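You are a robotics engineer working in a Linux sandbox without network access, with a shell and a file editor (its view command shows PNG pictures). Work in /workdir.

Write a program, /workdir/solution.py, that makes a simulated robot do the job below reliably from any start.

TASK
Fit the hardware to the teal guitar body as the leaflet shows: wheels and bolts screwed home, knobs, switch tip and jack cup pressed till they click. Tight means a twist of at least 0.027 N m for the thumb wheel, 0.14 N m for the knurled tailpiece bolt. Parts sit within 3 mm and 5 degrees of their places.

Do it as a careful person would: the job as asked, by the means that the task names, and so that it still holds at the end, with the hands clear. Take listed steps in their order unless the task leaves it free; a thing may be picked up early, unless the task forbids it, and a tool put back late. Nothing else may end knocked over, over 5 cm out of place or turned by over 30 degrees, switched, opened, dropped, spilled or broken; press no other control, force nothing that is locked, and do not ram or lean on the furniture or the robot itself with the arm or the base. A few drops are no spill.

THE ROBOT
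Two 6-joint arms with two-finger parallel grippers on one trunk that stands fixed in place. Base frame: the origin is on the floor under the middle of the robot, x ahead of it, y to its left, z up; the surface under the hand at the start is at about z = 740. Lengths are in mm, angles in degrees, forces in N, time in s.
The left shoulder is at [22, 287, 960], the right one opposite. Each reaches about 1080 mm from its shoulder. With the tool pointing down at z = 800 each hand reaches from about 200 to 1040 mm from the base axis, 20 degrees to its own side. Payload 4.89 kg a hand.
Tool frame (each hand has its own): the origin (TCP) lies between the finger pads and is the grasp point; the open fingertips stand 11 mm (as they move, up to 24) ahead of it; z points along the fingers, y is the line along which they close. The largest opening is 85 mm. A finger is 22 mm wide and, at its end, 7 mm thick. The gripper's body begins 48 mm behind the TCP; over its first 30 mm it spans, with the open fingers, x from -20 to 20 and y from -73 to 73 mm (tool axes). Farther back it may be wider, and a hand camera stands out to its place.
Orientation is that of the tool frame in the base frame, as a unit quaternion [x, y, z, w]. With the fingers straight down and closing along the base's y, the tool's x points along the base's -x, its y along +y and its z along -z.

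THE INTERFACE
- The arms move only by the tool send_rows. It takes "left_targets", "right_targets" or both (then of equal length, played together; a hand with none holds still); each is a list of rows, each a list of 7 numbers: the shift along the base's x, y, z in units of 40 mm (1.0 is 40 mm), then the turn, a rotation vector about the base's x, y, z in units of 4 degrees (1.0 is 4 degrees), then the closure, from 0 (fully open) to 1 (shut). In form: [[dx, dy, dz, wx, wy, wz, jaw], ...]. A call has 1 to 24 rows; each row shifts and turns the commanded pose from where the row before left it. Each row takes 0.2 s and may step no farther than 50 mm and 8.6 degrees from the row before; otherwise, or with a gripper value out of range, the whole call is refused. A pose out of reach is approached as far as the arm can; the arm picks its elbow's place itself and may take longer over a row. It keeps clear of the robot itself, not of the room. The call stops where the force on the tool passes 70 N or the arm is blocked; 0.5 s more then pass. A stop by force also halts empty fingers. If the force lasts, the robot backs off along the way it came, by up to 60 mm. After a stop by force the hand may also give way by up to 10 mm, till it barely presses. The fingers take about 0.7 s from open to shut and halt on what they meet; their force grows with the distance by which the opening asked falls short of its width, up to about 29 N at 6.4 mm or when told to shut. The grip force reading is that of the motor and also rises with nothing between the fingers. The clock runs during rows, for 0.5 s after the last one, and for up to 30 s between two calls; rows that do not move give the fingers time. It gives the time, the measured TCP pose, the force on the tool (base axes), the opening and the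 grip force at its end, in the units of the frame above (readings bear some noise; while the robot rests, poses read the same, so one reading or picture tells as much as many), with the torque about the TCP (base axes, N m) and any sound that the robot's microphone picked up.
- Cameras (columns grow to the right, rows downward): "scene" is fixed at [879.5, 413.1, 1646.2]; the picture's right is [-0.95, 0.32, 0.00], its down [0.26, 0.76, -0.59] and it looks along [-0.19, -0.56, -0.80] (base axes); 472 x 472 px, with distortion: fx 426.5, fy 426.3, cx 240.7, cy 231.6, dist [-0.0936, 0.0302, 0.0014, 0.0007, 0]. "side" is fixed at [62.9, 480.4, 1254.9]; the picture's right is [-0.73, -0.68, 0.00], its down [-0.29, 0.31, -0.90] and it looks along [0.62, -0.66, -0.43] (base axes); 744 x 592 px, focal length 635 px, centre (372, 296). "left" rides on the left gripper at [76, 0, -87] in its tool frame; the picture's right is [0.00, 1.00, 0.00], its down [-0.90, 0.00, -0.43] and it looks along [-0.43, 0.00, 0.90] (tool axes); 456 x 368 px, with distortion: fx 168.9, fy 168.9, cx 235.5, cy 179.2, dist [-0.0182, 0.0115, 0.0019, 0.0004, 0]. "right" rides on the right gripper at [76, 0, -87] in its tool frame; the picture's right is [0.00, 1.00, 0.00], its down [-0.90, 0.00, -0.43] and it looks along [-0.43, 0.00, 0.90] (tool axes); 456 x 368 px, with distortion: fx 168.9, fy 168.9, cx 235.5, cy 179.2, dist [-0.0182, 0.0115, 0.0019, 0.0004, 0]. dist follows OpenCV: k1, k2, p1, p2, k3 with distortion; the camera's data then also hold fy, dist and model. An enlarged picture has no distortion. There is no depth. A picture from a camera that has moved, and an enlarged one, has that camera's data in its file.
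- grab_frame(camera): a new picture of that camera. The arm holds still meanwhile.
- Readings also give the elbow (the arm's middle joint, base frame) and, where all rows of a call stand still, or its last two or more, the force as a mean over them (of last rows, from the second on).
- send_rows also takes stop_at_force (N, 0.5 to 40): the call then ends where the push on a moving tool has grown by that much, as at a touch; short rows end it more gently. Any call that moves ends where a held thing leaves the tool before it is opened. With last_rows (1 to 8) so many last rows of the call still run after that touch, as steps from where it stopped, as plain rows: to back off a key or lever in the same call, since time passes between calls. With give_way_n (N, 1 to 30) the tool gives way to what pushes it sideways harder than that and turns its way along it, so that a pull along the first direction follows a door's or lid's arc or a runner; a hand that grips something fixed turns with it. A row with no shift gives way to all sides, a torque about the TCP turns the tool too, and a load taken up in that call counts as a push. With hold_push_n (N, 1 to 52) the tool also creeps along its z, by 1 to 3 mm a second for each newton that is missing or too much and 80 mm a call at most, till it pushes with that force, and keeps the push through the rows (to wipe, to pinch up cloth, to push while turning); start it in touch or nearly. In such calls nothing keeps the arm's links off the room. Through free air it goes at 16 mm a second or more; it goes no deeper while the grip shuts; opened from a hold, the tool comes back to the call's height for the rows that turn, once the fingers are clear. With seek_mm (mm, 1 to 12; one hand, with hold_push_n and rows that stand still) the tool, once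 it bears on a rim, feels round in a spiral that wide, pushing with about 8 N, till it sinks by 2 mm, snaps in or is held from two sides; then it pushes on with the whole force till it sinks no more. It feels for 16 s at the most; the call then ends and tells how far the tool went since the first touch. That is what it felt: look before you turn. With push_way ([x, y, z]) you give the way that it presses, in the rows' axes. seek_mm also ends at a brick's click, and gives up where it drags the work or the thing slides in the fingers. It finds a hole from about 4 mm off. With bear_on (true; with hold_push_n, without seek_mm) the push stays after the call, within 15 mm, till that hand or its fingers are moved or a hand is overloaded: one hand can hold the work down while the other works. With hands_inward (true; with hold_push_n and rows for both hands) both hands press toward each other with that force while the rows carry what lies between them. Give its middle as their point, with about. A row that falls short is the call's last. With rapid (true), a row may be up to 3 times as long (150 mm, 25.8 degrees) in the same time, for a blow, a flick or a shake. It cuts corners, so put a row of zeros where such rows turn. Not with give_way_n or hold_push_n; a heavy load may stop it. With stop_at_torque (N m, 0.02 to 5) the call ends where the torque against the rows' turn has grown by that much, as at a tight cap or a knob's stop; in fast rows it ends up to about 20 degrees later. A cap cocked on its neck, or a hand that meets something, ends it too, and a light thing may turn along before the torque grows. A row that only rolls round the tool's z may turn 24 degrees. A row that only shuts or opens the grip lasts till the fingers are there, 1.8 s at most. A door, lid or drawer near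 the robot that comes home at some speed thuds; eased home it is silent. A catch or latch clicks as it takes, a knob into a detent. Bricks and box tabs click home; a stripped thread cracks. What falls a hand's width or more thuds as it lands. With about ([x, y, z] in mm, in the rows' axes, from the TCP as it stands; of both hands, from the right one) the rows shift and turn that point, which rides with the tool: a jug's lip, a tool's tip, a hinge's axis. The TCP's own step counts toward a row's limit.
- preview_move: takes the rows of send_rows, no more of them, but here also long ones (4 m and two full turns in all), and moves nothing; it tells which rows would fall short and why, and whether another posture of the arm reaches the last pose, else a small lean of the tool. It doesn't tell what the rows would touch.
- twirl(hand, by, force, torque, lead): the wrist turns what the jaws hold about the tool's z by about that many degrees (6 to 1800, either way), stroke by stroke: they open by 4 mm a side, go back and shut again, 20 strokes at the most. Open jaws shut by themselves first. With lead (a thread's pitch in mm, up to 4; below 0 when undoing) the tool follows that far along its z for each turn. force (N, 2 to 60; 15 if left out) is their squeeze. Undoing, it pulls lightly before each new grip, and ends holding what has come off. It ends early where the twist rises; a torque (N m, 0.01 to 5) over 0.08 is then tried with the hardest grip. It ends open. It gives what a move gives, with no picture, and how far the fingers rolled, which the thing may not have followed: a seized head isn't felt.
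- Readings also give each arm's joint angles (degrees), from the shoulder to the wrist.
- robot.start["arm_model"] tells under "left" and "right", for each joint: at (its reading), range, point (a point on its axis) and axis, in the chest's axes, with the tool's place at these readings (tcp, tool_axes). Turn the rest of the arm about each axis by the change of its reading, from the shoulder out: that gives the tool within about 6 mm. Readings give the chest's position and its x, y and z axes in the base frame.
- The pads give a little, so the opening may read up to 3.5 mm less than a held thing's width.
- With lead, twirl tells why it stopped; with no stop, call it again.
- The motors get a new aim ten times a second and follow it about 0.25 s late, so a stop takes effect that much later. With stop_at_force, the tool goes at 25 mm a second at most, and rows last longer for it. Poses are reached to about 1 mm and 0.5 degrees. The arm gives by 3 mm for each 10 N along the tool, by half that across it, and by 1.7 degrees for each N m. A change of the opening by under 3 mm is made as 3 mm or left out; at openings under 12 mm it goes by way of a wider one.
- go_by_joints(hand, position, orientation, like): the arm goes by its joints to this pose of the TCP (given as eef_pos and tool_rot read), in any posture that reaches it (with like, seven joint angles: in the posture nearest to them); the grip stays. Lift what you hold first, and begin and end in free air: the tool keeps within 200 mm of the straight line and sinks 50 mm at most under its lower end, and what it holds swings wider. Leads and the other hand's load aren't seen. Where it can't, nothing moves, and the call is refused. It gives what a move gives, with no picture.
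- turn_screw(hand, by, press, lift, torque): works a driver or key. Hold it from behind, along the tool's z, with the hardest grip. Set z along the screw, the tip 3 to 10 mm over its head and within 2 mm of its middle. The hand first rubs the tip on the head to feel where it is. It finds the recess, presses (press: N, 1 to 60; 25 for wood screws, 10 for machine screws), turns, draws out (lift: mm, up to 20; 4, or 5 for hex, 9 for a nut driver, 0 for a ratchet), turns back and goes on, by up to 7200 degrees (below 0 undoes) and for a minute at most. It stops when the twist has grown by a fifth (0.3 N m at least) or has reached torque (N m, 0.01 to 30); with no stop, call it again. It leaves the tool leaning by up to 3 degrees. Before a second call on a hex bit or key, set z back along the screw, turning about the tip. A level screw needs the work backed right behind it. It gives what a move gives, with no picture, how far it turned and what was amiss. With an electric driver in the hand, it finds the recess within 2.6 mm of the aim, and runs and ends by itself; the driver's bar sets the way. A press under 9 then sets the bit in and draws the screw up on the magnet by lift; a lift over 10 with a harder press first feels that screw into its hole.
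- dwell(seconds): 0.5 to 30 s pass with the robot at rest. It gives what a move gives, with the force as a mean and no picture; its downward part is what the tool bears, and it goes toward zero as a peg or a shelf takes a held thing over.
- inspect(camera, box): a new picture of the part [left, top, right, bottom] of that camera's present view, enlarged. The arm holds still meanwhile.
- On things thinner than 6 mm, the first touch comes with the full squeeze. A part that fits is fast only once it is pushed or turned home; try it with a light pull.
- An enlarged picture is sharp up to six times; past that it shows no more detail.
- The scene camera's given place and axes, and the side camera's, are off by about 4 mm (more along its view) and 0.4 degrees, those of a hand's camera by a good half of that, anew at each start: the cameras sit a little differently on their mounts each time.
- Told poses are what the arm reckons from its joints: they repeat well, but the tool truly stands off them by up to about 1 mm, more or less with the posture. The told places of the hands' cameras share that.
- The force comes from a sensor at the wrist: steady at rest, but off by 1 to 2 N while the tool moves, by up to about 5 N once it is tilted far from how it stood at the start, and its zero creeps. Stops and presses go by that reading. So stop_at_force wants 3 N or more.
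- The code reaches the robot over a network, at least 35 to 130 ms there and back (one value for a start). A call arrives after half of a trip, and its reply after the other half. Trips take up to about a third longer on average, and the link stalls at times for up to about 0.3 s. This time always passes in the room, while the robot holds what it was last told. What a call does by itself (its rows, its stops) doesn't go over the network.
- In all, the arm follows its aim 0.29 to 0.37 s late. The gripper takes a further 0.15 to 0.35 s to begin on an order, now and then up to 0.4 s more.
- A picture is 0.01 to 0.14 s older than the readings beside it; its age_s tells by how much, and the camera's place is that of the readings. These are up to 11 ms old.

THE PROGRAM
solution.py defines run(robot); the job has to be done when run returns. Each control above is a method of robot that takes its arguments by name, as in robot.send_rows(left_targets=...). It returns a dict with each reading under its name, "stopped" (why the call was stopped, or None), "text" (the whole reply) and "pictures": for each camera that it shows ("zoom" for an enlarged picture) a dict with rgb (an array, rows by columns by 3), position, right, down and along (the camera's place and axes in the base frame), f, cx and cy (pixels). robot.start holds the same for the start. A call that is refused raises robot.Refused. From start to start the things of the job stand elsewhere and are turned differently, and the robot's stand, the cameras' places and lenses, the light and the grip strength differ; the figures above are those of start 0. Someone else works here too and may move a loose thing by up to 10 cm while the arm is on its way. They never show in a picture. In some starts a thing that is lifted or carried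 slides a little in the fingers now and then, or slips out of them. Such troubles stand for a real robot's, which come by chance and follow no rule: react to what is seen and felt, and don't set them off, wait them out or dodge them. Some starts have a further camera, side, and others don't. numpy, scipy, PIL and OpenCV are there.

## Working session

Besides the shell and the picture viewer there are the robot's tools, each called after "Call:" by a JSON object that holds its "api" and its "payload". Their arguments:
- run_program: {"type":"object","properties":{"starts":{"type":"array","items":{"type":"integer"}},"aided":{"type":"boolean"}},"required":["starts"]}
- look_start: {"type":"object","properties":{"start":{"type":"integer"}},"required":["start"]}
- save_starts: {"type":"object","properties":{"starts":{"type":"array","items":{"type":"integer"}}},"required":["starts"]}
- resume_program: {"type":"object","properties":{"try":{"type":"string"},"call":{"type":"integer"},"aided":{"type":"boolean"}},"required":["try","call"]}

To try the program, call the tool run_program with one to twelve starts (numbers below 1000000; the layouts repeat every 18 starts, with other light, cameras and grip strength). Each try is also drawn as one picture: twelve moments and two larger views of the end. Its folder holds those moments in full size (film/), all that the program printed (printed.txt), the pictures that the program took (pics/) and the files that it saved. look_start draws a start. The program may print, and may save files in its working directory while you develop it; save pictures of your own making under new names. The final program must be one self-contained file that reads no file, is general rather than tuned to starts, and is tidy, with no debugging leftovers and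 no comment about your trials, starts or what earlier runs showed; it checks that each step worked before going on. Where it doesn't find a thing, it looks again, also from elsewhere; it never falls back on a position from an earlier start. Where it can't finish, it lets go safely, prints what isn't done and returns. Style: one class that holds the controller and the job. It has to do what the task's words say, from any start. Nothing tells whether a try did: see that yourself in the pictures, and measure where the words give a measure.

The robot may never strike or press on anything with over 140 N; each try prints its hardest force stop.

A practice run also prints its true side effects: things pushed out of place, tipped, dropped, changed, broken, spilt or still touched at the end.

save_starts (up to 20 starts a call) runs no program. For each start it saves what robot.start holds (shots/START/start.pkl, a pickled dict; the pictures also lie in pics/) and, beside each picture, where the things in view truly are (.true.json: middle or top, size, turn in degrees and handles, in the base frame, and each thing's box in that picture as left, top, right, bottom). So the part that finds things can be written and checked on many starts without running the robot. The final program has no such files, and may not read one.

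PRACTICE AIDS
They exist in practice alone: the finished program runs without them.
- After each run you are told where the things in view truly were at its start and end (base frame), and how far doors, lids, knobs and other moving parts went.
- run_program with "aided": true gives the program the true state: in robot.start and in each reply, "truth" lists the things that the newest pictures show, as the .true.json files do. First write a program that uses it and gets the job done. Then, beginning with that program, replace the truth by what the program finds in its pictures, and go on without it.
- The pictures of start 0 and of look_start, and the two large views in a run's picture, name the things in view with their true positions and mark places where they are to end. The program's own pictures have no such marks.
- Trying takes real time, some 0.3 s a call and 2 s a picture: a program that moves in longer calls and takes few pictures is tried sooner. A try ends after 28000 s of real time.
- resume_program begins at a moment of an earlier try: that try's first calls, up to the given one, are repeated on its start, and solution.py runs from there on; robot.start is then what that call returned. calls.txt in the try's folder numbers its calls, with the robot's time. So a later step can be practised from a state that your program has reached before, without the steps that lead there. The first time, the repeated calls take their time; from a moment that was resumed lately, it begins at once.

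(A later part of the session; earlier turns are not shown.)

```bash
cd /workdir && cat src/10_geometry.py src/20_shapes.py
```

```text
"""Fits the hardware to the teal guitar body in the leaflet's order.

Lengths are mm and angles degrees. A pose is a 4 x 4 matrix in the base frame.
"""
import itertools
from contextlib import suppress
from types import SimpleNamespace

import cv2
import numpy as np
from scipy.optimize import least_squares
from scipy.spatial import ConvexHull
from scipy.spatial.transform import Rotation

UP = np.array([0.0, 0.0, 1.0])
inv = np.linalg.inv
norm = np.linalg.norm


# ---------------------------------------------------------------- geometry

def frame(place=(0, 0, 0), turn=(0, 0, 0)):
    """Pose from a place and a rotation vector."""
    pose = np.eye(4)
    pose[:3, :3] = cv2.Rodrigues(np.radians(np.asarray(turn, float)))[0]
    pose[:3, 3] = place
    return pose


def upright(place, yaw=0.0):
    return frame(place, (0, 0, yaw))


def tool_pose(place, yaw=0.0, tilt=0.0):
    """Fingers down, closing level; a positive tilt lifts the hand's camera."""
    return upright(place, yaw) @ frame(turn=(0, 180 + tilt, 0))


def tool_angles(pose):
    """Yaw, tilt and sideways lean of a tool pose."""
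    return Rotation.from_matrix(pose[:3, :3] @ np.diag([-1.0, 1.0, -1.0])).as_euler("ZYX", degrees=True)


def shifted(pose, shift):
    return frame(shift) @ pose


def raised(pose, height):
    return shifted(pose, UP * height)


def swivelled(pose, point, yaw):
    """The pose turned about the upright through one of its points."""
    pivot = apply(pose, point)
    return upright(pivot, yaw) @ shifted(pose, -pivot)


def apply(pose, points):
    return np.asarray(points, float) @ pose[:3, :3].T + pose[:3, 3]


def turn_between(start, end):
    """Rotation vector, in base axes, that takes one pose's axes to another's."""
    return Rotation.from_matrix(end[:3, :3] @ start[:3, :3].T).as_rotvec(degrees=True)


def heading(vector):
    return np.degrees(np.arctan2(vector[1], vector[0]))


def lean(pose):
    return np.degrees(np.arccos(np.clip(pose[2, 2], -1, 1)))


def wrap(angle, period=360):
    return (angle + period / 2) % period - period / 2


def unit(vectors):
    return vectors / np.maximum(norm(vectors, axis=-1, keepdims=True), 1e-9)


def arm_chain(model, angles):
    """Tool pose, joint points and joint axes, in the chest's axes, at these joint angles."""
    moved, points, axes = np.eye(4), [], []
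    for point, axis, change in zip(model["point"], model["axis"], np.subtract(angles, model["at"])):
        points.append(apply(moved, point))
        axes.append(moved[:3, :3] @ axis)
        moved = moved @ frame(point, np.multiply(axis, change)) @ frame(np.negative(point))
    tool = frame(model["tcp"])
    tool[:3, :3] = np.transpose(model["tool_axes"])
    return moved @ tool, np.array(points), np.array(axes)


def arm_solve(model, target):
    """Joint angles and joint points for a tool pose in the chest's axes, or None."""
    angles = np.array(model["at"], float)
    low, high = np.transpose(model["range"])
    for _ in range(40):
        tool, points, axes = arm_chain(model, angles)
        error = np.r_[target[:3, 3] - tool[:3, 3], np.radians(turn_between(tool, target)) * 200]
        if norm(error) < 0.5:
            return angles, points
        jacobian = np.c_[np.cross(axes, tool[:3, 3] - points), axes * 200].T
        step = np.degrees(np.linalg.solve(jacobian.T @ jacobian + 30 * np.eye(len(angles)), jacobian.T @ error))
        angles = np.clip(angles + step * min(1, 30 / abs(step).max()), low, high)
    return None


def middle_of(model, pose):
    return apply(pose, UP * model.height / 2)


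def gripped(part, tool):
    """Pose of a part in the tool's frame once the fingers have squared and centred it."""
    pose = inv(tool) @ part.pose
    if not part.model.long:
        pose = pose @ upright((0, 0, 0), heading(pose[1]) - 90)
    across = max((side * pose[:3, k] for k in (1, 2) for side in (-1, 1)), key=lambda axis: axis[1])
    turn = unit(np.cross(across, (0, 1, 0))) * np.degrees(np.arccos(min(across[1], 1)))
    middle = middle_of(part.model, pose)
    return frame(middle * (1, 0, 1), turn) @ shifted(pose, -middle)


# ---------------------------------------------------------------- shapes

def outline(core, radius, spacing):
    """Points round a convex core (point, line or polygon) grown by a radius: (core points, normals)."""
    core = np.asarray(core, float)
    sides = np.roll(core, -1, axis=0) - core
    facing = np.arctan2(-sides[:, 0], sides[:, 1])
    bases, angles = [], []
    for k, corner in enumerate(core):
        sweep = (facing[k] - facing[k - 1]) % (2 * np.pi) or 2 * np.pi
        count = max(int(sweep * radius / spacing), int(sweep * 2.6)) if radius else 0
        angles += list(facing[k - 1] + sweep * (np.arange(count) + 0.5) / max(count, 1))
        bases += [corner] * count
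        count = int(norm(sides[k]) / spacing)
        angles += [facing[k]] * count
        bases += [corner + sides[k] * (i + 0.5) / count for i in range(count)]
    return np.array(bases), np.c_[np.cos(angles), np.sin(angles)]


def ring(core, radius, height, spacing):
    """Points and tangents of a level outline."""
    bases, normals = outline(core, radius, spacing)
    level = np.zeros(len(bases))
    return np.c_[bases + radius * normals, level + height], np.c_[-normals[:, 1], normals[:, 0], level]


def dot(x=0.0, y=0.0):
    return [(x, y)]


def box(half_x, half_y, x=0.0, y=0.0):
    return [(x + half_x, y + half_y), (x - half_x, y + half_y), (x - half_x, y - half_y), (x + half_x, y - half_y)]


def bar(half_length):
    return [(half_length, 0), (-half_length, 0)]


def hexagon(across, x=0.0, y=0.0):
    return [(x + across / 3 ** 0.5 * np.cos(a), y + across / 3 ** 0.5 * np.sin(a)) for a in np.arange(6) * np.pi / 3]


def hull(core, profile):
    """Half spaces of a convex solid."""
    around = np.exp(1j * np.arange(24) * np.pi / 12)
    points = [(x + r * a.real, y + r * a.imag, z) for x, y in core for r, z, *_ in profile for a in around]
    return np.unique(ConvexHull(points).equations.round(4), axis=0)


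def shape(solids, marks=(), spacing=0.7):
    """A thing's model.

    solids: (core, profile), a profile being (radius, height, is a crease) from the bottom up;
    marks: (core, radius, height) of holes and spots on its level faces.
    A ring that is no crease shows only where one of the two faces that meet in it is turned away.
    """
    rings = [(*ring(core, r, z, spacing), np.array([[0, 1], [0, -1]])) for core, r, z in marks]
    for core, profile in solids:
        faces = [(0, -1)] + [(z1 - z0, r0 - r1) for (r0, z0, _), (r1, z1, _) in zip(profile, profile[1:])] + [(0, 1)]
        for k, (r, z, crease) in enumerate(profile):
            rings.append((*ring(core, r, z, spacing), np.array([[0, 1], [0, -1]] if crease else faces[k:k + 2])))
    points, tangents = (np.vstack([entry[k] for entry in rings]) for k in (0, 1))
    slopes = np.concatenate([np.broadcast_to(faces, (len(found), 2, 2)) for found, _, faces in rings])
    normals = slopes[..., :1] * np.cross(tangents, UP)[:, None] + slopes[..., 1:] * UP
    return SimpleNamespace(solids=solids, spacing=spacing, hulls=[hull(*solid) for solid in solids],
                           points=points, tangents=tangents, normals=normals)


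def hidden(points, eye, planes, slack):
    """Which points a convex solid, shrunk by slack, hides from the eye."""
    at_point = points @ planes[:, :3].T + planes[:, 3] + slack
    change = eye @ planes[:, :3].T + planes[:, 3] + slack - at_point
    crossing = -at_point / np.where(abs(change) < 1e-9, 1e-9, change)
    enter = np.where(change <= -1e-9, crossing, 0).max(axis=1)
    leave = np.where(change > -1e-9, crossing, 1).min(axis=1)
    return enter < leave


def visible_edges(model, eye):
    """Points and tangents of the model's edges and contours as seen from the eye (its own frame)."""
    shows = np.einsum("nfk,nk->nf", model.normals, eye - model.points).prod(axis=1) < 0
    points, tangents = [model.points[shows]], [model.tangents[shows]]
    for core, profile in model.solids:
        for (r0, z0, _), (r1, z1, _) in zip(profile, profile[1:]):
            count = int(np.hypot(r1 - r0, z1 - z0) / model.spacing)
            if count < 2:
                continue
            for corner in np.asarray(core, float):
                to_eye = eye[:2] - corner
                cosine = (r0 + (r1 - r0) / (z1 - z0) * (eye[2] - z0)) / max(norm(to_eye), 1e-6)
                for side in (-1, 1) if abs(cosine) < 1 else ():
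                    angle = np.arctan2(to_eye[1], to_eye[0]) + side * np.arccos(cosine)
                    normal = np.array([np.cos(angle), np.sin(angle)])
                    if corner @ normal >= max(np.dot(core, normal)) - 1e-6:
                        low, high = np.r_[corner + r0 * normal, z0], np.r_[corner + r1 * normal, z1]
                        points.append(low + np.outer((np.arange(count) + 0.5) / count, high - low))
                        tangents.append(np.tile(unit(high - low), (count, 1)))
    points, tangents = np.vstack(points), np.vstack(tangents)
    seen = np.ones(len(points), bool)
    for planes in model.hulls:
        seen &= ~hidden(points, eye, planes, 0.05)
    return points[seen], tangents[seen]
```

```bash
cd /workdir && cat src/25_models.py src/28_maps.py
```

```text
def placed(planes, pose):
    """Half spaces of a solid that stands at this pose."""
    normals = planes[:, :3] @ pose[:3, :3].T
    return np.c_[normals, planes[:, 3] - normals @ pose[:3, 3]]


def hardware(name, count, solids, marks=(), spacing=0.7, **facts):
    model = shape(solids, marks, spacing)
    vars(model).update(name=name, count=count, long=False, rests=(0,), pitch=0, clicks=False, push=0, clear=0.45,
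                       height=model.points[:, 2].max(), radius=norm(model.points[:, :2], axis=1).max())
    vars(model).update(facts)
    return model


def fingertip(opening):
    """How far the fingertips stand ahead of the TCP."""
    return np.interp(opening, (9, 25, 42, 64, 85), (24, 23.4, 21.7, 17.5, 10.5))


def grid(*axes):
    return np.stack(np.meshgrid(*axes), axis=-1).reshape(-1, len(axes))


def hand_points(width, opening):
    """Points of a hand whose fingers close from an opening to a width, in the tool frame."""
    tip = fingertip(width)
    half = np.vstack([
        grid(np.linspace(-11, 11, 9), np.linspace(width / 2 + 0.5, opening / 2 + 7, 5), tip - np.r_[0, 4, 9, 16, 25]),
        grid((-18, 0, 18), opening / 2 + np.r_[0, 10, 22], [tip - 35]),
        grid((-25, 0, 25), (0, 25, 50, 75), [-43]),
        grid((-70, -40, 45), (0, 40), (-72, -140, -210)),
        grid((60, 85, 110), (0, 20), (-70, -100, -130))])
    return np.vstack([half, half * (1, -1, 1)])


def finger_hulls(opening):
    """Half spaces of the two fingers and the palm, in the tool frame."""
    tip = fingertip(opening)
    pads = [hull(box(11, 3.7, 0, side * (opening / 2 + 3.7)), [(0.1, tip - 38), (0.1, tip)]) for side in (-1, 1)]
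    links = [hull(box(18, 12, 0, side * (opening / 2 + 13)), [(0.1, -60), (0.1, tip - 36)]) for side in (-1, 1)]
    return pads + links + [hull(box(20, 73), [(0.1, -80), (0.1, -48)])]


def assembly(things, marks=(), spacing=1.5):
    """One model of several upright things, each given as (place, model)."""
    return shape([(np.add(core, at[:2]), [(radius, height + at[2], crease) for radius, height, crease in profile])
                  for at, model in things for core, profile in model.solids], marks, spacing)


# ---------------------------------------------------------------- the job

TABLE = 740.0

# rests: the tilts at which a loose part can lie, the likeliest first. The fingers close on its width
# between one of the floors and the height hold. Over its site, its foot is first guided at the height
# entry, is let go at the height release, after a push if it has one, and ends at the height seat.
# clear: how well a picture must bear out its edges.
PICKUP = hardware("pickup", 2, [(box(38.5, 13.5), [(0.5, 0, 0), (3, 1, 0), (4, 3.5, 0), (4, 24.5, 0), (3, 27, 0), (0.5, 28, 0)])],
                  [(dot(x), 2.6, 28.2) for x in np.arange(-25, 26, 10)], 1.5, long=True,
                  width=35, floors=[4, 15], hold=25, entry=0, release=-11.5, seat=-17, clear=0.7)
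WHEEL = hardware("thumb wheel", 2, [(dot(), [(9.9, 0, 1), (9.9, 4.5, 0), (9.5, 5, 1)])], [(dot(), 2.3, 5)],
                 width=20, floors=[0.8], hold=4.5, entry=21, release=7, seat=3.4, pitch=0.7, twist=0.027)
BRIDGE = hardware("bridge", 1, [(bar(37.5), [(6.5, 0, 1), (6.5, 9.3, 1)]), (box(30, 2), [(0.3, 9.3, 0), (0.3, 13, 1)])],
                  [(dot(x), 2.5, 9.3) for x in (-37, 37)], 1.0, long=True,
                  width=13, floors=[1.5], hold=9, entry=21, release=8.5, seat=8.4)
TAILPIECE = hardware("tailpiece", 1, [(bar(42), [(9, 0, 1), (9, 13, 1)])], [(dot(x), 4.5, 13) for x in (-41, 41)], 1.0,
                     long=True, width=18, floors=[2], hold=12, entry=0, release=0, seat=0)
BOLT = hardware("tailpiece bolt", 2,
                [(dot(), [(3.95, 0, 1), (3.95, 22.8, 0)]), (dot(), [(9.95, 22.8, 1), (9.95, 30, 0), (9.2, 31, 1)])],
                rests=(75, 180), width=20, floors=[23.8], hold=30, entry=13, release=-1, seat=-9.7, pitch=1.25, twist=0.14)
ORANGE_KNOB, BLACK_KNOB = (
    hardware(colour + " knob", 2, [(dot(), [(12.5, 0, 1), (12.5, 1.5, 0)]), (dot(), [(11.8, 1.5, 0), (11.4, 14.5, 0), (10.5, 16, 1)])],
             [(dot(), 3.1, 0)], rests=(0, 94, 180), width=23.5, floors=[4], hold=14, entry=14, release=8.5, seat=3.5, clicks=True)
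    for colour in ("orange", "black"))
RING = hardware("switch ring", 1, [(dot(), [(17.5, 0, 1), (17.5, 2, 1)])], [(dot(), 6.3, 2)],
                width=35, floors=[-2, 0.3], hold=2, entry=7, release=4.5, seat=0)
TIP = hardware("switch tip", 1, [(dot(), [(4.85, 0, 1), (6, 10.5, 0), (6, 15.8, 1), (3.9, 18, 0)])], [(dot(), 1.9, 0)], 0.5,
               rests=(84, 0), width=12, floors=[7], hold=14, entry=22, release=16.5, seat=10.5, clicks=True, push=20)
CUP = hardware("jack cup", 1, [(dot(), [(9.15, 0, 1), (9.15, 15, 0)]), (dot(), [(14, 15, 1), (14, 17.4, 0), (13.45, 18, 1)])],
               [(dot(), 3.2, 22)], rests=(72, 180, 0), width=28, floors=[13], hold=17.5, entry=0, release=-10, seat=-15, clicks=True)
HARDWARE = [PICKUP, WHEEL, BRIDGE, TAILPIECE, BOLT, ORANGE_KNOB, BLACK_KNOB, RING, TIP, CUP]

# The body's frame lies on its top face, midway between the tailpiece holes; the neck is toward -y.
BODY_HEIGHT = 45
BODY_OUTLINE = [(116, -320), (99, -322), (54, -294), (29, -297), (29, -218), (-29, -218), (-29, -297), (-36, -297), (-50, -269),
                (-117, -267), (-131, -235), (-110, -129), (-121, -98), (-156, -39), (-165, 10), (-150, 68), (-103, 105), (-25, 126),
                (62, 121), (119, 97), (148, 69), (164, 15), (149, -54), (122, -103), (114, -140), (143, -239), (144, -267)]
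NECK_POCKET, POCKET_DEPTH = box(29, 39.5, 0, -257.5), 16
MAT_OUTLINE, MAT_HEIGHT = box(170, 230, 0, -100), 3
BODY_MIDDLE = (0, -98, 0)
CAVITIES, POSTS, HOLES = [(0, -88), (0, -184)], [(-37, -46), (37, -46)], [(-41, 0), (41, 0)]
ORANGE_POTS, BLACK_POTS = [(-98, -66), (-125, -21)], [(-85, 12), (-112, 57)]
SWITCH, JACK = (83, -246), (-45, 82)
SPARE_PLACES = [(45, 62), (10, 72), (100, -10), (-20, -135)]
BODY_MARKS = [(box(38.65, 13.65, *at), 4.35, 0) for at in CAVITIES] + [(dot(*at), 4.3, 0) for at in HOLES] + [(dot(*JACK), 9.5, 0)]

CAVITY = shape([], [(box(38.65, 13.65), 4.35, 0)], 1.0)
POST = shape([(dot(), [(2, 0, 1), (2, 20.1, 0), (1.1, 21, 1)])], spacing=0.4)
POST_PAIR = assembly([((x, 0, z), model) for x in (-37, 37) for model, z in ((POST, 0), (WHEEL, WHEEL.seat))], spacing=0.6)
HOLE_PAIR = shape([], [(dot(*at), 4.3, 0) for at in HOLES], 0.5)
TAILPIECE_HOLE = shape([], [(dot(), 4.5, 13)], 0.5)
POT = shape([(hexagon(12), [(0, 0, 0), (0, 3, 1)]), (dot(), [(3, 3, 0), (3, 13.2, 1), (2.2, 14, 1)])], spacing=0.4)
LEVER = shape([(dot(), [(6, 0, 1), (6, 6.15, 0), (5.15, 7, 1)]), (dot(), [(1.75, 7, 0), (1.75, 21.5, 0), (1.25, 22, 1)])],
              spacing=0.4)
JACK_HOLE = shape([], [(dot(), 9.5, 0)])
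STUDS = [((*at, 0), model) for model, places in ((POST, POSTS), (POT, ORANGE_POTS + BLACK_POTS), (LEVER, [SWITCH])) for at in places]

# The leaflet's steps: the part, its place on the body and the feature that is seen there.
STEPS = [(model, at, feature) for model, places, feature in (
    (PICKUP, CAVITIES, CAVITY), (WHEEL, POSTS, POST), (BRIDGE, [(0, -46)], POST_PAIR), (TAILPIECE, [(0, 0)], HOLE_PAIR),
    (BOLT, HOLES, TAILPIECE_HOLE), (ORANGE_KNOB, ORANGE_POTS, POT), (BLACK_KNOB, BLACK_POTS, POT),
    (RING, [SWITCH], LEVER), (TIP, [SWITCH], LEVER), (CUP, [JACK], JACK_HOLE)) for at in places]

# The tray's frame lies in the middle of its top face.
TRAY_HEIGHT, TRAY_OUTLINE = 16, box(108, 50)
TRAY = shape([(TRAY_OUTLINE, [(0, -TRAY_HEIGHT, 1), (0, 0, 1)])], spacing=2)
PEGS = shape([(dot(*at), [(radius, 0, 1), (radius, height, 1)]) for at, radius, height in
              [((-80.5, 0), 8, 8), ((-80.5, 0), 6, 15), ((22.5, 25), 2, 10)]
              + [((-32.5, y), radius, height) for y in (-25, 25) for radius, height in ((5, 8), (2, 16))]])
TRAY_SEATS = ([(RING, frame((-80.5, 0, 8))), (TIP, frame((22.5, 25, 0))), (CUP, frame((22.5, -25, -8)))]
              + [(model, frame((x, y, z))) for model, x, z in ((WHEEL, -32.5, 8), (BOLT, 82.5, -13)) for y in (-25, 25)])
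LEANING_WHEELS = [[upright((-32.5, y, 0), yaw) @ frame((12, 0, 4.5), (0, 26, 0)) for yaw in range(0, 360, 20)] for y in (-25, 25)]

# The leaflet, with a margin; its frame lies in the middle of its foot, with x pointing to its back.
LEAFLET = shape([(box(100 - x / 2, 220, 92 + x / 2), [(0, 0, 1), (0, 1.73 * x + 25, 1)]) for x in range(0, 150, 10)], spacing=20)

# Where to look for the parts, in the body's frame: the first round, then farther afield.
LOOKOUTS = [(-120, -370), (190, -370), (30, 220), (-150, 180), (200, 180)]
MORE_LOOKOUTS = [(-130, -100), (150, -100), (-100, 450), (200, 450), (40, -420)]


# ---------------------------------------------------------------- height maps

MAP_CORNER, MAP_SIZE = np.array([-200, -1200]), (2400, 1700)


def cells(points):
    return np.clip(np.round(np.asarray(points)[..., :2] - MAP_CORNER), 0, np.subtract(MAP_SIZE[::-1], 1)).astype(np.int32)


def tops(pose, model):
    """For each solid of a thing, the corners of a level face that covers it from above."""
    clouds = [apply(pose, np.vstack([ring(core, r + 1, z, model.spacing + 2)[0] for r, z, _ in profile]))
              for core, profile in model.solids]
    return [np.maximum(points[ConvexHull(points[:, :2]).vertices], (-np.inf, -np.inf, points[:, 2].max())) for points in clouds]


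def height_map(faces):
    heights = np.full(MAP_SIZE, TABLE, np.float32)
    for corners in sorted(faces, key=lambda corners: corners[0, 2]):
        cv2.fillPoly(heights, [cells(corners)], float(corners[0, 2]))
    return heights


def ground(terrain, points):
    at = cells(points)
    return terrain[at[..., 1], at[..., 0]]
```

```bash
cd /workdir && cat src/30_vision.py src/35_finding.py src/38_grasps.py
```

```text
# ---------------------------------------------------------------- vision

COLOUR_WEIGHT = np.array([1.0, 1.5, 1.5])
EDGE_NOISE, EDGE_CLEAR = 0.5, 2.0


def camera_pose(picture):
    pose = frame(picture["position"])
    pose[:3, :3] = Rotation.from_matrix(np.transpose([picture[axis] for axis in ("right", "down", "along")])).as_matrix()
    return pose


def make_view(picture, pose, screens=(), terrain=None):
    """A picture with its camera, and what hides things in it: the half spaces of solids, and a height map."""
    rgb, focal, centre = picture["rgb"], picture["f"], np.array([picture["cx"], picture["cy"]])
    if picture.get("dist") is not None:
        rgb = cv2.undistort(rgb, np.array([[focal, 0, centre[0]], [0, focal, centre[1]], [0, 0, 1]]), np.array(picture["dist"]))
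    lab = cv2.GaussianBlur(cv2.cvtColor(rgb.astype(np.float32) / 255, cv2.COLOR_RGB2Lab), (0, 0), 1.0)
    return SimpleNamespace(rgb=rgb, lab=lab, pose=pose, focal=focal, centre=centre, screens=list(screens),
                           terrain=terrain, size=np.array(rgb.shape[1::-1]), slopes=None)


def project(view, points):
    local = (np.asarray(points, float) - view.pose[:3, 3]) @ view.pose[:3, :3]
    return local[..., :2] / np.maximum(local[..., 2:], 1.0) * view.focal + view.centre


def on_plane(view, pixels, height):
    """Where the rays of these pixels meet a level plane."""
    flat = (np.asarray(pixels, float) - view.centre) / view.focal
    rays = np.concatenate([flat, np.ones(flat.shape[:-1] + (1,))], axis=-1) @ view.pose[:3, :3].T
    return view.pose[:3, 3] + rays * (height - view.pose[2, 3]) / rays[..., 2:]


def sample(image, pixels):
    return cv2.remap(image, pixels.astype(np.float32), None, cv2.INTER_LINEAR, borderMode=cv2.BORDER_REPLICATE)


def in_sight(view, points):
    pixels = project(view, points)
    seen = np.all((pixels > 3) & (pixels < view.size - 4), axis=-1)
    for planes in view.screens:
        seen &= ~hidden(points, view.pose[:3, 3], planes, -0.6)
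    if view.terrain is not None:
        rays = points + unit(view.pose[:3, 3] - points) * np.arange(2, 70, 3)[:, None, None]
        seen &= (rays[..., 2] > ground(view.terrain, rays) - 0.5).all(axis=0)
    return seen


def edges_in_view(view, model, pose):
    """The model's edge points that the view shows, with their pixels and their normals there."""
    local, tangents = visible_edges(model, apply(inv(pose), view.pose[:3, 3]))
    seen = in_sight(view, apply(pose, local))
    local, tangents = local[seen], tangents[seen]
    pixels = project(view, apply(pose, local))
    along = unit(project(view, apply(pose, local + 0.01 * tangents)) - pixels)
    return local, pixels, np.c_[along[:, 1], -along[:, 0]]


def match_edges(view, pixels, normals, reach):
    """For each edge point, the offset (px) along its normal to the picture's edge, and how clear that is."""
    steps = np.arange(-reach - 1, reach + 1.01, 0.5)
    line = pixels[:, None] + normals[:, None] * steps[None, :, None]
    along = normals[:, None, ::-1] * (-1.5, 1.5)
    before, middle, after = (sample(view.lab, line + k * along) for k in (-1, 0, 1))
    profile = (before + middle + after) / 3
    slope = norm((profile[:, 2:] - profile[:, :-2]) * COLOUR_WEIGHT, axis=2)
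    askew = norm((after - before) * COLOUR_WEIGHT, axis=2)[:, 2:-2] / 3
    left, peak, right, steps = slope[:, :-2], slope[:, 1:-1], slope[:, 2:], steps[2:-2]
    excess = np.maximum(peak - askew - EDGE_NOISE, 0)
    clarity = np.where((peak >= left) & (peak > right), excess / (excess + EDGE_CLEAR), 0)
    best = np.arange(len(pixels)), np.argmax(clarity * np.exp(-0.7 * (steps / reach) ** 2), axis=1)
    bend = np.minimum(left[best] - 2 * peak[best] + right[best], -1e-6)
    return steps[best[1]] + np.clip(0.25 * (left[best] - right[best]) / bend, -0.5, 0.5), clarity[best]


def traced(view, model, pose):
    """The model's edge points, the pixels where they show, and the normals there, weighted by clarity."""
    points, pixels, normals = edges_in_view(view, model, pose)
    offsets, clarity = match_edges(view, pixels, normals, 2)
    return points, pixels + normals * offsets[:, None], normals * clarity[:, None]


def support(views, model, pose):
    """How well the pictures bear out the model's edges at this pose, from 0 to 1."""
    scores = []
    for view in views:
        _, pixels, normals = edges_in_view(view, model, pose)
        if len(pixels):
            offsets, clarity = match_edges(view, pixels, normals, 2)
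            scores += list(np.minimum(clarity * 1.5, 1) * np.exp(-0.5 * (offsets / 1.3) ** 2))
    return np.sum(scores) / max(len(scores), 15)


def refine(views, model, pose, spread, reaches=(6, 4, 3, 2, 2)):
    """Fits the model's edges to the pictures'. spread: the pose's play in level axes through its middle."""
    axes = upright(apply(pose, model.points.mean(axis=0)), heading(pose[:3, 1]) - 90)
    start, change = inv(axes) @ pose, np.zeros(6)
    free = np.flatnonzero(spread)
    prior = np.diag(1 / np.asarray(spread, float)[free] ** 2)
    for reach in reaches:
        rows, offsets, clarity = [], [], []
        for view in views:
            local, pixels, normals = edges_in_view(view, model, pose)
            if len(local):
                nudged = [axes @ frame(*(change + 0.01 * np.eye(6)[k]).reshape(2, 3)) @ start for k in free]
                rows.append(np.transpose([((project(view, apply(other, local)) - pixels) * normals).sum(axis=1) * 100
                                          for other in nudged]))
                for collected, found in zip((offsets, clarity), match_edges(view, pixels, normals, reach)):
                    collected.append(found)
        if not rows:
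            break
        rows, offsets, clarity = np.vstack(rows), np.concatenate(offsets), np.concatenate(clarity)
        step = np.zeros(len(free))
        for _ in range(5):
            weights = 0.3 * clarity / (1 + ((offsets - rows @ step) / (0.35 * reach)) ** 2) ** 2
            step = np.linalg.solve(rows.T * weights @ rows + prior, rows.T * weights @ offsets - prior @ change[free])
        change[free] += step
        pose = axes @ frame(*change.reshape(2, 3)) @ start
    return pose


def edge_maps(view):
    """Clarity of the picture's edges for each of twelve directions."""
    if view.slopes is None:
        across, down = (cv2.Sobel(view.lab, cv2.CV_32F, *order, scale=1 / 8) * COLOUR_WEIGHT.astype(np.float32)
                        for order in ((1, 0), (0, 1)))
        slopes = [norm(across * np.float32(np.cos(a)) + down * np.float32(np.sin(a)), axis=2)
                  for a in np.arange(12) * np.pi / 12]
        excess = [np.maximum(slopes[k] - 1.5 * slopes[k - 6] - EDGE_NOISE, 0) for k in range(12)]
        view.slopes = np.array([cv2.dilate(e / (e + EDGE_CLEAR), np.ones((2, 2))) for e in excess])
    return view.slopes


def scan(view, model, poses, radius, keep=4, each=4):
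    """The most promising of these poses when slid by up to radius in their level plane."""
    maps, found = edge_maps(view), []
    for pose in poses:
        _, pixels, normals = edges_in_view(view, model, pose)
        if len(pixels) < 15:
            continue
        thin = slice(None, None, len(pixels) // 160 + 1)
        bins = np.round(np.arctan2(normals[thin, 1], normals[thin, 0]) * 12 / np.pi).astype(int) % 12
        middle = project(view, pose[:3, 3])
        span = int(radius * view.focal / norm(pose[:3, 3] - view.pose[:3, 3])) + 1
        score = np.zeros((2 * span + 1, 2 * span + 1), np.float32)
        for k, (u, v) in zip(bins, np.round(pixels[thin]).astype(int)):
            top, left = max(span - v, 0), max(span - u, 0)
            patch = maps[k, max(v - span, 0):v + span + 1, max(u - span, 0):u + span + 1]
            score[top:top + patch.shape[0], left:left + patch.shape[1]] += patch
        for _ in range(min(keep, each)):
            v, u = np.unravel_index(score.argmax(), score.shape)
            place = on_plane(view, middle + (u - span, v - span), pose[2, 3])
            found.append((score[v, u] / len(bins), shifted(pose, place - pose[:3, 3])))
            cv2.circle(score, (int(u), int(v)), 4, 0, -1)
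    return [pose for _, pose in sorted(found, key=lambda pair: -pair[0])[:keep]]


def locate(views, model, poses, radius, spread, keep=4):
    """Best fit near the given poses, as (pose, support)."""
    fits = [refine(views, model, pose, spread) for pose in scan(views[0], model, poses, radius, keep)]
    return max(((pose, support(views, model, pose)) for pose in fits), key=lambda fit: fit[1], default=(poses[0], 0.0))


# ---------------------------------------------------------------- finding things

CELL = 4
FREE_PLAY = (3, 3, 2, 6, 6, 6)


def teal(lab):
    return (lab[..., 1] < -9) & (abs(lab[..., 2]) < -1.2 * lab[..., 1])


def plan_view(view, image, height):
    """The image laid out on the map at a height, in cells of CELL mm; zero where the view shows nothing."""
    places = grid(*(MAP_CORNER[k] + np.arange(0, MAP_SIZE[1 - k], CELL) for k in (0, 1)), [height])
    shows = in_sight(view, places)
    columns = MAP_SIZE[1] // CELL
    return sample(image.astype(np.float32), project(view, places).reshape(-1, columns, 2)) * shows.reshape(-1, columns)


def match_patches(plan, patches, height, yaws):
    """Pose and score at which weighted outlines, given as (corners, weight), best cover a plan view."""
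    half = int(max(norm(corners, axis=1).max() for corners, _ in patches) / CELL) + 1
    fits = []
    for yaw in yaws:
        pattern = np.zeros((2 * half + 1, 2 * half + 1), np.float32)
        for corners, weight in patches:
            corners = np.dot(corners, upright((0, 0, 0), yaw)[:2, :2].T) / CELL + half
            cv2.fillPoly(pattern, [np.round(corners * 16).astype(np.int32)], weight, shift=4)
        _, score, _, at = cv2.minMaxLoc(cv2.filter2D(plan, -1, pattern / abs(pattern).sum(), borderType=cv2.BORDER_CONSTANT))
        fits.append((upright((*(MAP_CORNER + np.multiply(at, CELL)), height), yaw), score))
    return max(fits, key=lambda fit: fit[1])


def rough_body(view):
    """Pose of the body from its colour and outline, and how well they match."""
    corners = np.array(BODY_OUTLINE, float)
    middle = corners.mean(axis=0)
    plan = plan_view(view, teal(view.lab) * 2 - 1, TABLE + BODY_HEIGHT)
    pose, score = match_patches(plan, [((corners - middle) * 1.2, -1), (corners - middle, 1)], TABLE + BODY_HEIGHT, range(0, 360, 4))
    return pose @ frame((*-middle, 0)), score


def mosaic(views, point, half, cell=0.6):
    """Joins pictures taken from one place into a view straight down on a square round a point."""
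    pose = frame(views[0].pose[:3, 3], (180, 0, 0))
    local, size = apply(inv(pose), point), int(2 * half / cell)
    picture = {"f": local[2] / cell, "cx": size / 2 - local[0] / cell, "cy": size / 2 - local[1] / cell,
               "rgb": np.zeros((size, size, 3), np.uint8)}
    places = on_plane(make_view(picture, pose), grid(np.arange(size), np.arange(size)), point[2]).reshape(size, size, 3)
    total, weights = 0, 0
    for view in views:
        pixels = project(view, places)
        weight = np.clip(np.minimum(pixels, view.size - 1 - pixels).min(axis=-1, keepdims=True), 0.01, 30)
        total, weights = total + weight * sample(view.rgb, pixels), weights + weight
    picture["rgb"] = np.round(total / weights).astype(np.uint8)
    return make_view(picture, pose, views[0].screens)


def woodness(view):
    """From 1 where the picture has the table's colour to -1 where it is grey or white."""
    yellow = view.lab[..., 2]
    return np.clip(5 * (yellow / np.percentile(yellow, 88) - 0.55), -1, 1)


def find_leaflet(view):
    """Pose of the middle of the leaflet's foot, with x pointing to its back, and how well it matches."""
    paper = -woodness(view)
    paper[(paper > 0) & (view.lab[..., 0] < 0.7 * np.percentile(view.lab[..., 0], 70))] = 0
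    patches = [(box(12, 208, 13), 1), (box(12, 210, -13), -1)]
    patches += [(box(12, 18, 13, side * y), weight) for side in (-1, 1) for y, weight in ((192, 3), (236, -3))]
    return match_patches(plan_view(view, paper, TABLE), patches, TABLE, range(-40, 41, 2))


def find_table_end(view, middle):
    """The y at which the table ends to the right of a point, and how clear that edge is."""
    column, row = ((middle[:2] - MAP_CORNER) / CELL).astype(int)
    profile = plan_view(view, woodness(view), TABLE)[:row, column - 35:column + 45].mean(axis=1)
    steps = np.convolve(profile, np.repeat([0.1, -0.1], 5), "valid")
    return MAP_CORNER[1] + CELL * (steps.argmax() + 4.5), steps.max()


def tones(view):
    """Yellowness and lightness of each pixel, as shares of the wood's."""
    tone = view.lab[..., 2] / (view.lab[..., 0] + 16)
    wood = tone > min(0.2, np.percentile(tone, 98))
    return tone / np.median(tone[wood]), view.lab[..., 0] / np.median(view.lab[..., 0][wood])


def silhouette(view, model, pose):
    mask = np.zeros(view.size[::-1], np.uint8)
    for core, profile in model.solids:
        points = apply(pose, np.vstack([ring(core, radius, height, 3)[0] for radius, height, _ in profile]))
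        cv2.fillConvexPoly(mask, cv2.convexHull(np.round(project(view, points)).astype(np.int32)), 1)
    return mask


def stencil(mask):
    """Weights that compare a silhouette with a band round it."""
    band = cv2.dilate(mask, np.ones((13, 13))) - cv2.dilate(mask, np.ones((3, 3)))
    return (mask / max(mask.sum(), 1) - band / max(band.sum(), 1)).astype(np.float32)


def resting(model, tilt, yaw, roll=0):
    """Pose of a part that touches a level face, with its middle over the origin."""
    pose = upright((0, 0, 0), yaw) @ frame(turn=(0, tilt, 0)) @ frame(turn=(roll, 0, 0)) @ frame(-UP * model.height / 2)
    return raised(pose, -apply(pose, model.points)[:, 2].min())


def attitudes(model, yaw):
    """Poses that cover the ways in which a fallen part can lie; a long one lies along about this yaw."""
    if model.long:
        return [resting(model, tilt, yaw + turn, roll) for roll in range(0, 360, 18) for tilt in range(-45, 46, 15) for turn in (-6, 0, 6)]
    tilts = {*model.rests, *range(0, 181 if len(model.rests) > 1 else 91, 15)}
    return [resting(model, tilt, yaw) for tilt in sorted(tilts) for yaw in (range(0, 360, 20) if tilt % 180 else [0])]


def settled(terrain, model, pose):
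    """The pose, raised or lowered till the part touches the terrain."""
    points = apply(pose, model.points)
    return raised(pose, (ground(terrain, points) - points[:, 2]).max())


def nearest_rest(model, pose):
    """The pose, turned about the part's middle into the nearest of its rests."""
    tilt = min(model.rests, key=lambda tilt: abs(tilt - lean(pose)))
    rest = resting(model, tilt, heading(pose[:3, 2 if tilt % 180 else 0]))
    return shifted(rest, middle_of(model, pose) - middle_of(model, rest))


def blobs(view, likeness, model, tilt, count):
    """Pixels and yaws at which a resting part's silhouette best covers the pixels that are like it, with their scores."""
    below = frame((*view.pose[:2, 3], TABLE))
    half = int(view.focal * (max(model.radius, model.height) + 10) / (view.pose[2, 3] - TABLE))
    patch = SimpleNamespace(**{**vars(view), "centre": np.array([half, half]), "size": np.array([2 * half + 1] * 2)})
    yaws = range(0, 180, 10) if model.long or tilt % 180 else [0]
    scores = np.array([cv2.filter2D(likeness, -1, stencil(silhouette(patch, model, below @ resting(model, tilt, yaw))))
                       for yaw in yaws])
    best, found = scores.max(axis=0), []
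    while len(found) < count and best.max() > 0.3:
        row, column = np.unravel_index(best.argmax(), best.shape)
        found.append(((column, row), yaws[scores[:, row, column].argmax()], best.max()))
        cv2.circle(best, (int(column), int(row)), half // 2, 0, -1)
    return found


def colour_fits(view, model, mask):
    """Whether what a mask covers is orange just if the part is. The bridge, with its brass saddles, may be either."""
    hues = (tones(view)[0] + view.lab[..., 1] / 5)[cv2.erode(mask, np.ones((3, 3))) > 0]
    return len(hues) > 0 and (model is BRIDGE or (np.percentile(hues, 85) > 2.5) == (model is ORANGE_KNOB))


def overlap(one, other):
    """Whether the middle of either part lies within the other."""
    return any((planes @ inv(a.pose) @ b.pose @ (0, 0, b.model.height / 2, 1)).max() < 4
               for a, b in ((one, other), (other, one)) for planes in a.model.hulls)


def play(model, pose):
    """How far a loose part's pose is left free in a fit."""
    if min(abs(lean(pose) - tilt) for tilt in model.rests) > 0.01:
        return FREE_PLAY
    return 3, 3, 0.7, 0, 0, 5 * (model.long or 1 < lean(pose) < 179)


def is_gone(view, model, pose):
    """Whether a view that should show a thing does not."""
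    return in_sight(view, apply(pose, model.points)).all() and locate([view], model, [pose], 4, play(model, pose), 2)[1] < 0.3


def fit_fallen(top, views, model, poses):
    """Pose and support of a part in close views, given poses that fit the view from above at some height."""
    rays = [(middle_of(model, pose) - top.pose[:3, 3]) / (middle_of(model, pose) - top.pose[:3, 3])[2] for pose in poses]
    poses = [shifted(pose, ray * height) for pose, ray in zip(poses, rays) for height in range(-28, 21, 4)]
    fits = [refine([top, *views], model, pose, FREE_PLAY) for view in views for pose in scan(view, model, poses, 3, 6, 1)]
    fits = [refine(views, model, pose, FREE_PLAY, (4, 3, 2, 2)) for pose in fits]
    fits += [refine(views, model, rest, play(model, rest)) for rest in (nearest_rest(model, pose) for pose in fits)]
    return max(((pose, support(views, model, pose)) for pose in fits), default=(poses[0], 0.0),
               key=lambda fit: fit[1] + 0.04 * (play(model, fit[0]) != FREE_PLAY) + 0.03 * (lean(fit[0]) < 45))


# ---------------------------------------------------------------- grasps

def holds(part):
    """Where a part can be held: (frame at the top of the hold, width, depth, skew, shift along the fingers' width)."""
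    model, slope = part.model, lean(part.pose)
    if model.long:
        roll = max(range(0, 360, 90), key=lambda roll: (part.pose @ frame(turn=(roll, 0, 0)))[2, 2])
        width, tall = (model.height, model.width) if roll % 180 else (model.width, model.height)
        top = tall - model.height + model.hold
        base = part.pose @ frame(UP * model.height / 2, (roll, 0, 0)) @ frame(UP * (top - tall / 2))
        variants = [(skew, 0) for skew in range(-45, 46, 15)] + [(0, shift) for shift in (-28, -14, 14, 28)]
        return [(base @ upright((shift, 0, 0), flip + skew), width, top - floor, abs(skew), abs(shift))
                for flip in (0, 180) for skew, shift in variants for floor in model.floors]
    yaws = heading(part.pose[:3, 2]) + np.array([0, 180]) if 10 < slope < 170 else range(-150, 151, 15)
    if 45 < slope < 135:
        return [(upright(apply(part.pose, UP * model.hold), yaw) @ frame((shift, 0, 0)), model.width, model.width / 2 - 1, 0, abs(shift))
                for yaw in yaws for shift in (0, -4, 4, -8, 8)]
    return [(upright(apply(part.pose, UP * (model.hold if slope < 90 else floor)), yaw), model.width, model.hold - floor, 0, 0)
            for yaw in yaws for floor in model.floors]


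def grasps(part):
    """Tool poses that take a part, each with a cost. A tilted finger holds it with its lower corner."""
    holdings = holds(part)
    deepest = max(depth for _, _, depth, _, _ in holdings)
    for base, width, depth, skew, shift in holdings:
        span = width / np.cos(np.radians(skew)) + 22 * np.tan(np.radians(skew))
        for tilt in range(-45, 56, 5) if not shift or part.model.long else range(-20, 21, 5):
            sine, cosine = abs(np.sin(np.radians(tilt))), np.cos(np.radians(tilt))
            edge = min(11, 0.5 * depth / max(sine, 1e-3))
            tool = base @ tool_pose((0, 0, 0), 0, tilt) @ frame((np.sign(tilt) * (11 - edge), 0,
                                                                 (depth - edge * sine) / cosine - fingertip(width)))
            yaw = wrap(heading(tool[:3, 1]) - 90)
            cost = 0.6 * (180 - lean(tool)) + 0.06 * abs(yaw) + 3 * skew + 1.5 * shift + 10 * (depth < deepest)
            yield SimpleNamespace(tool=tool, width=width, span=span, awry=skew or shift, cost=cost)


def site_goals(model, site):
    """The poses in which a part may be let go on its site."""
    return [site @ upright(UP * model.release, yaw) for yaw in range(0, 360, 180 if model.long else 15)]


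def alike(one, other, turn=15):
    return norm((one - other)[:3, 3]) < 15 and norm(turn_between(one, other)) < turn
```

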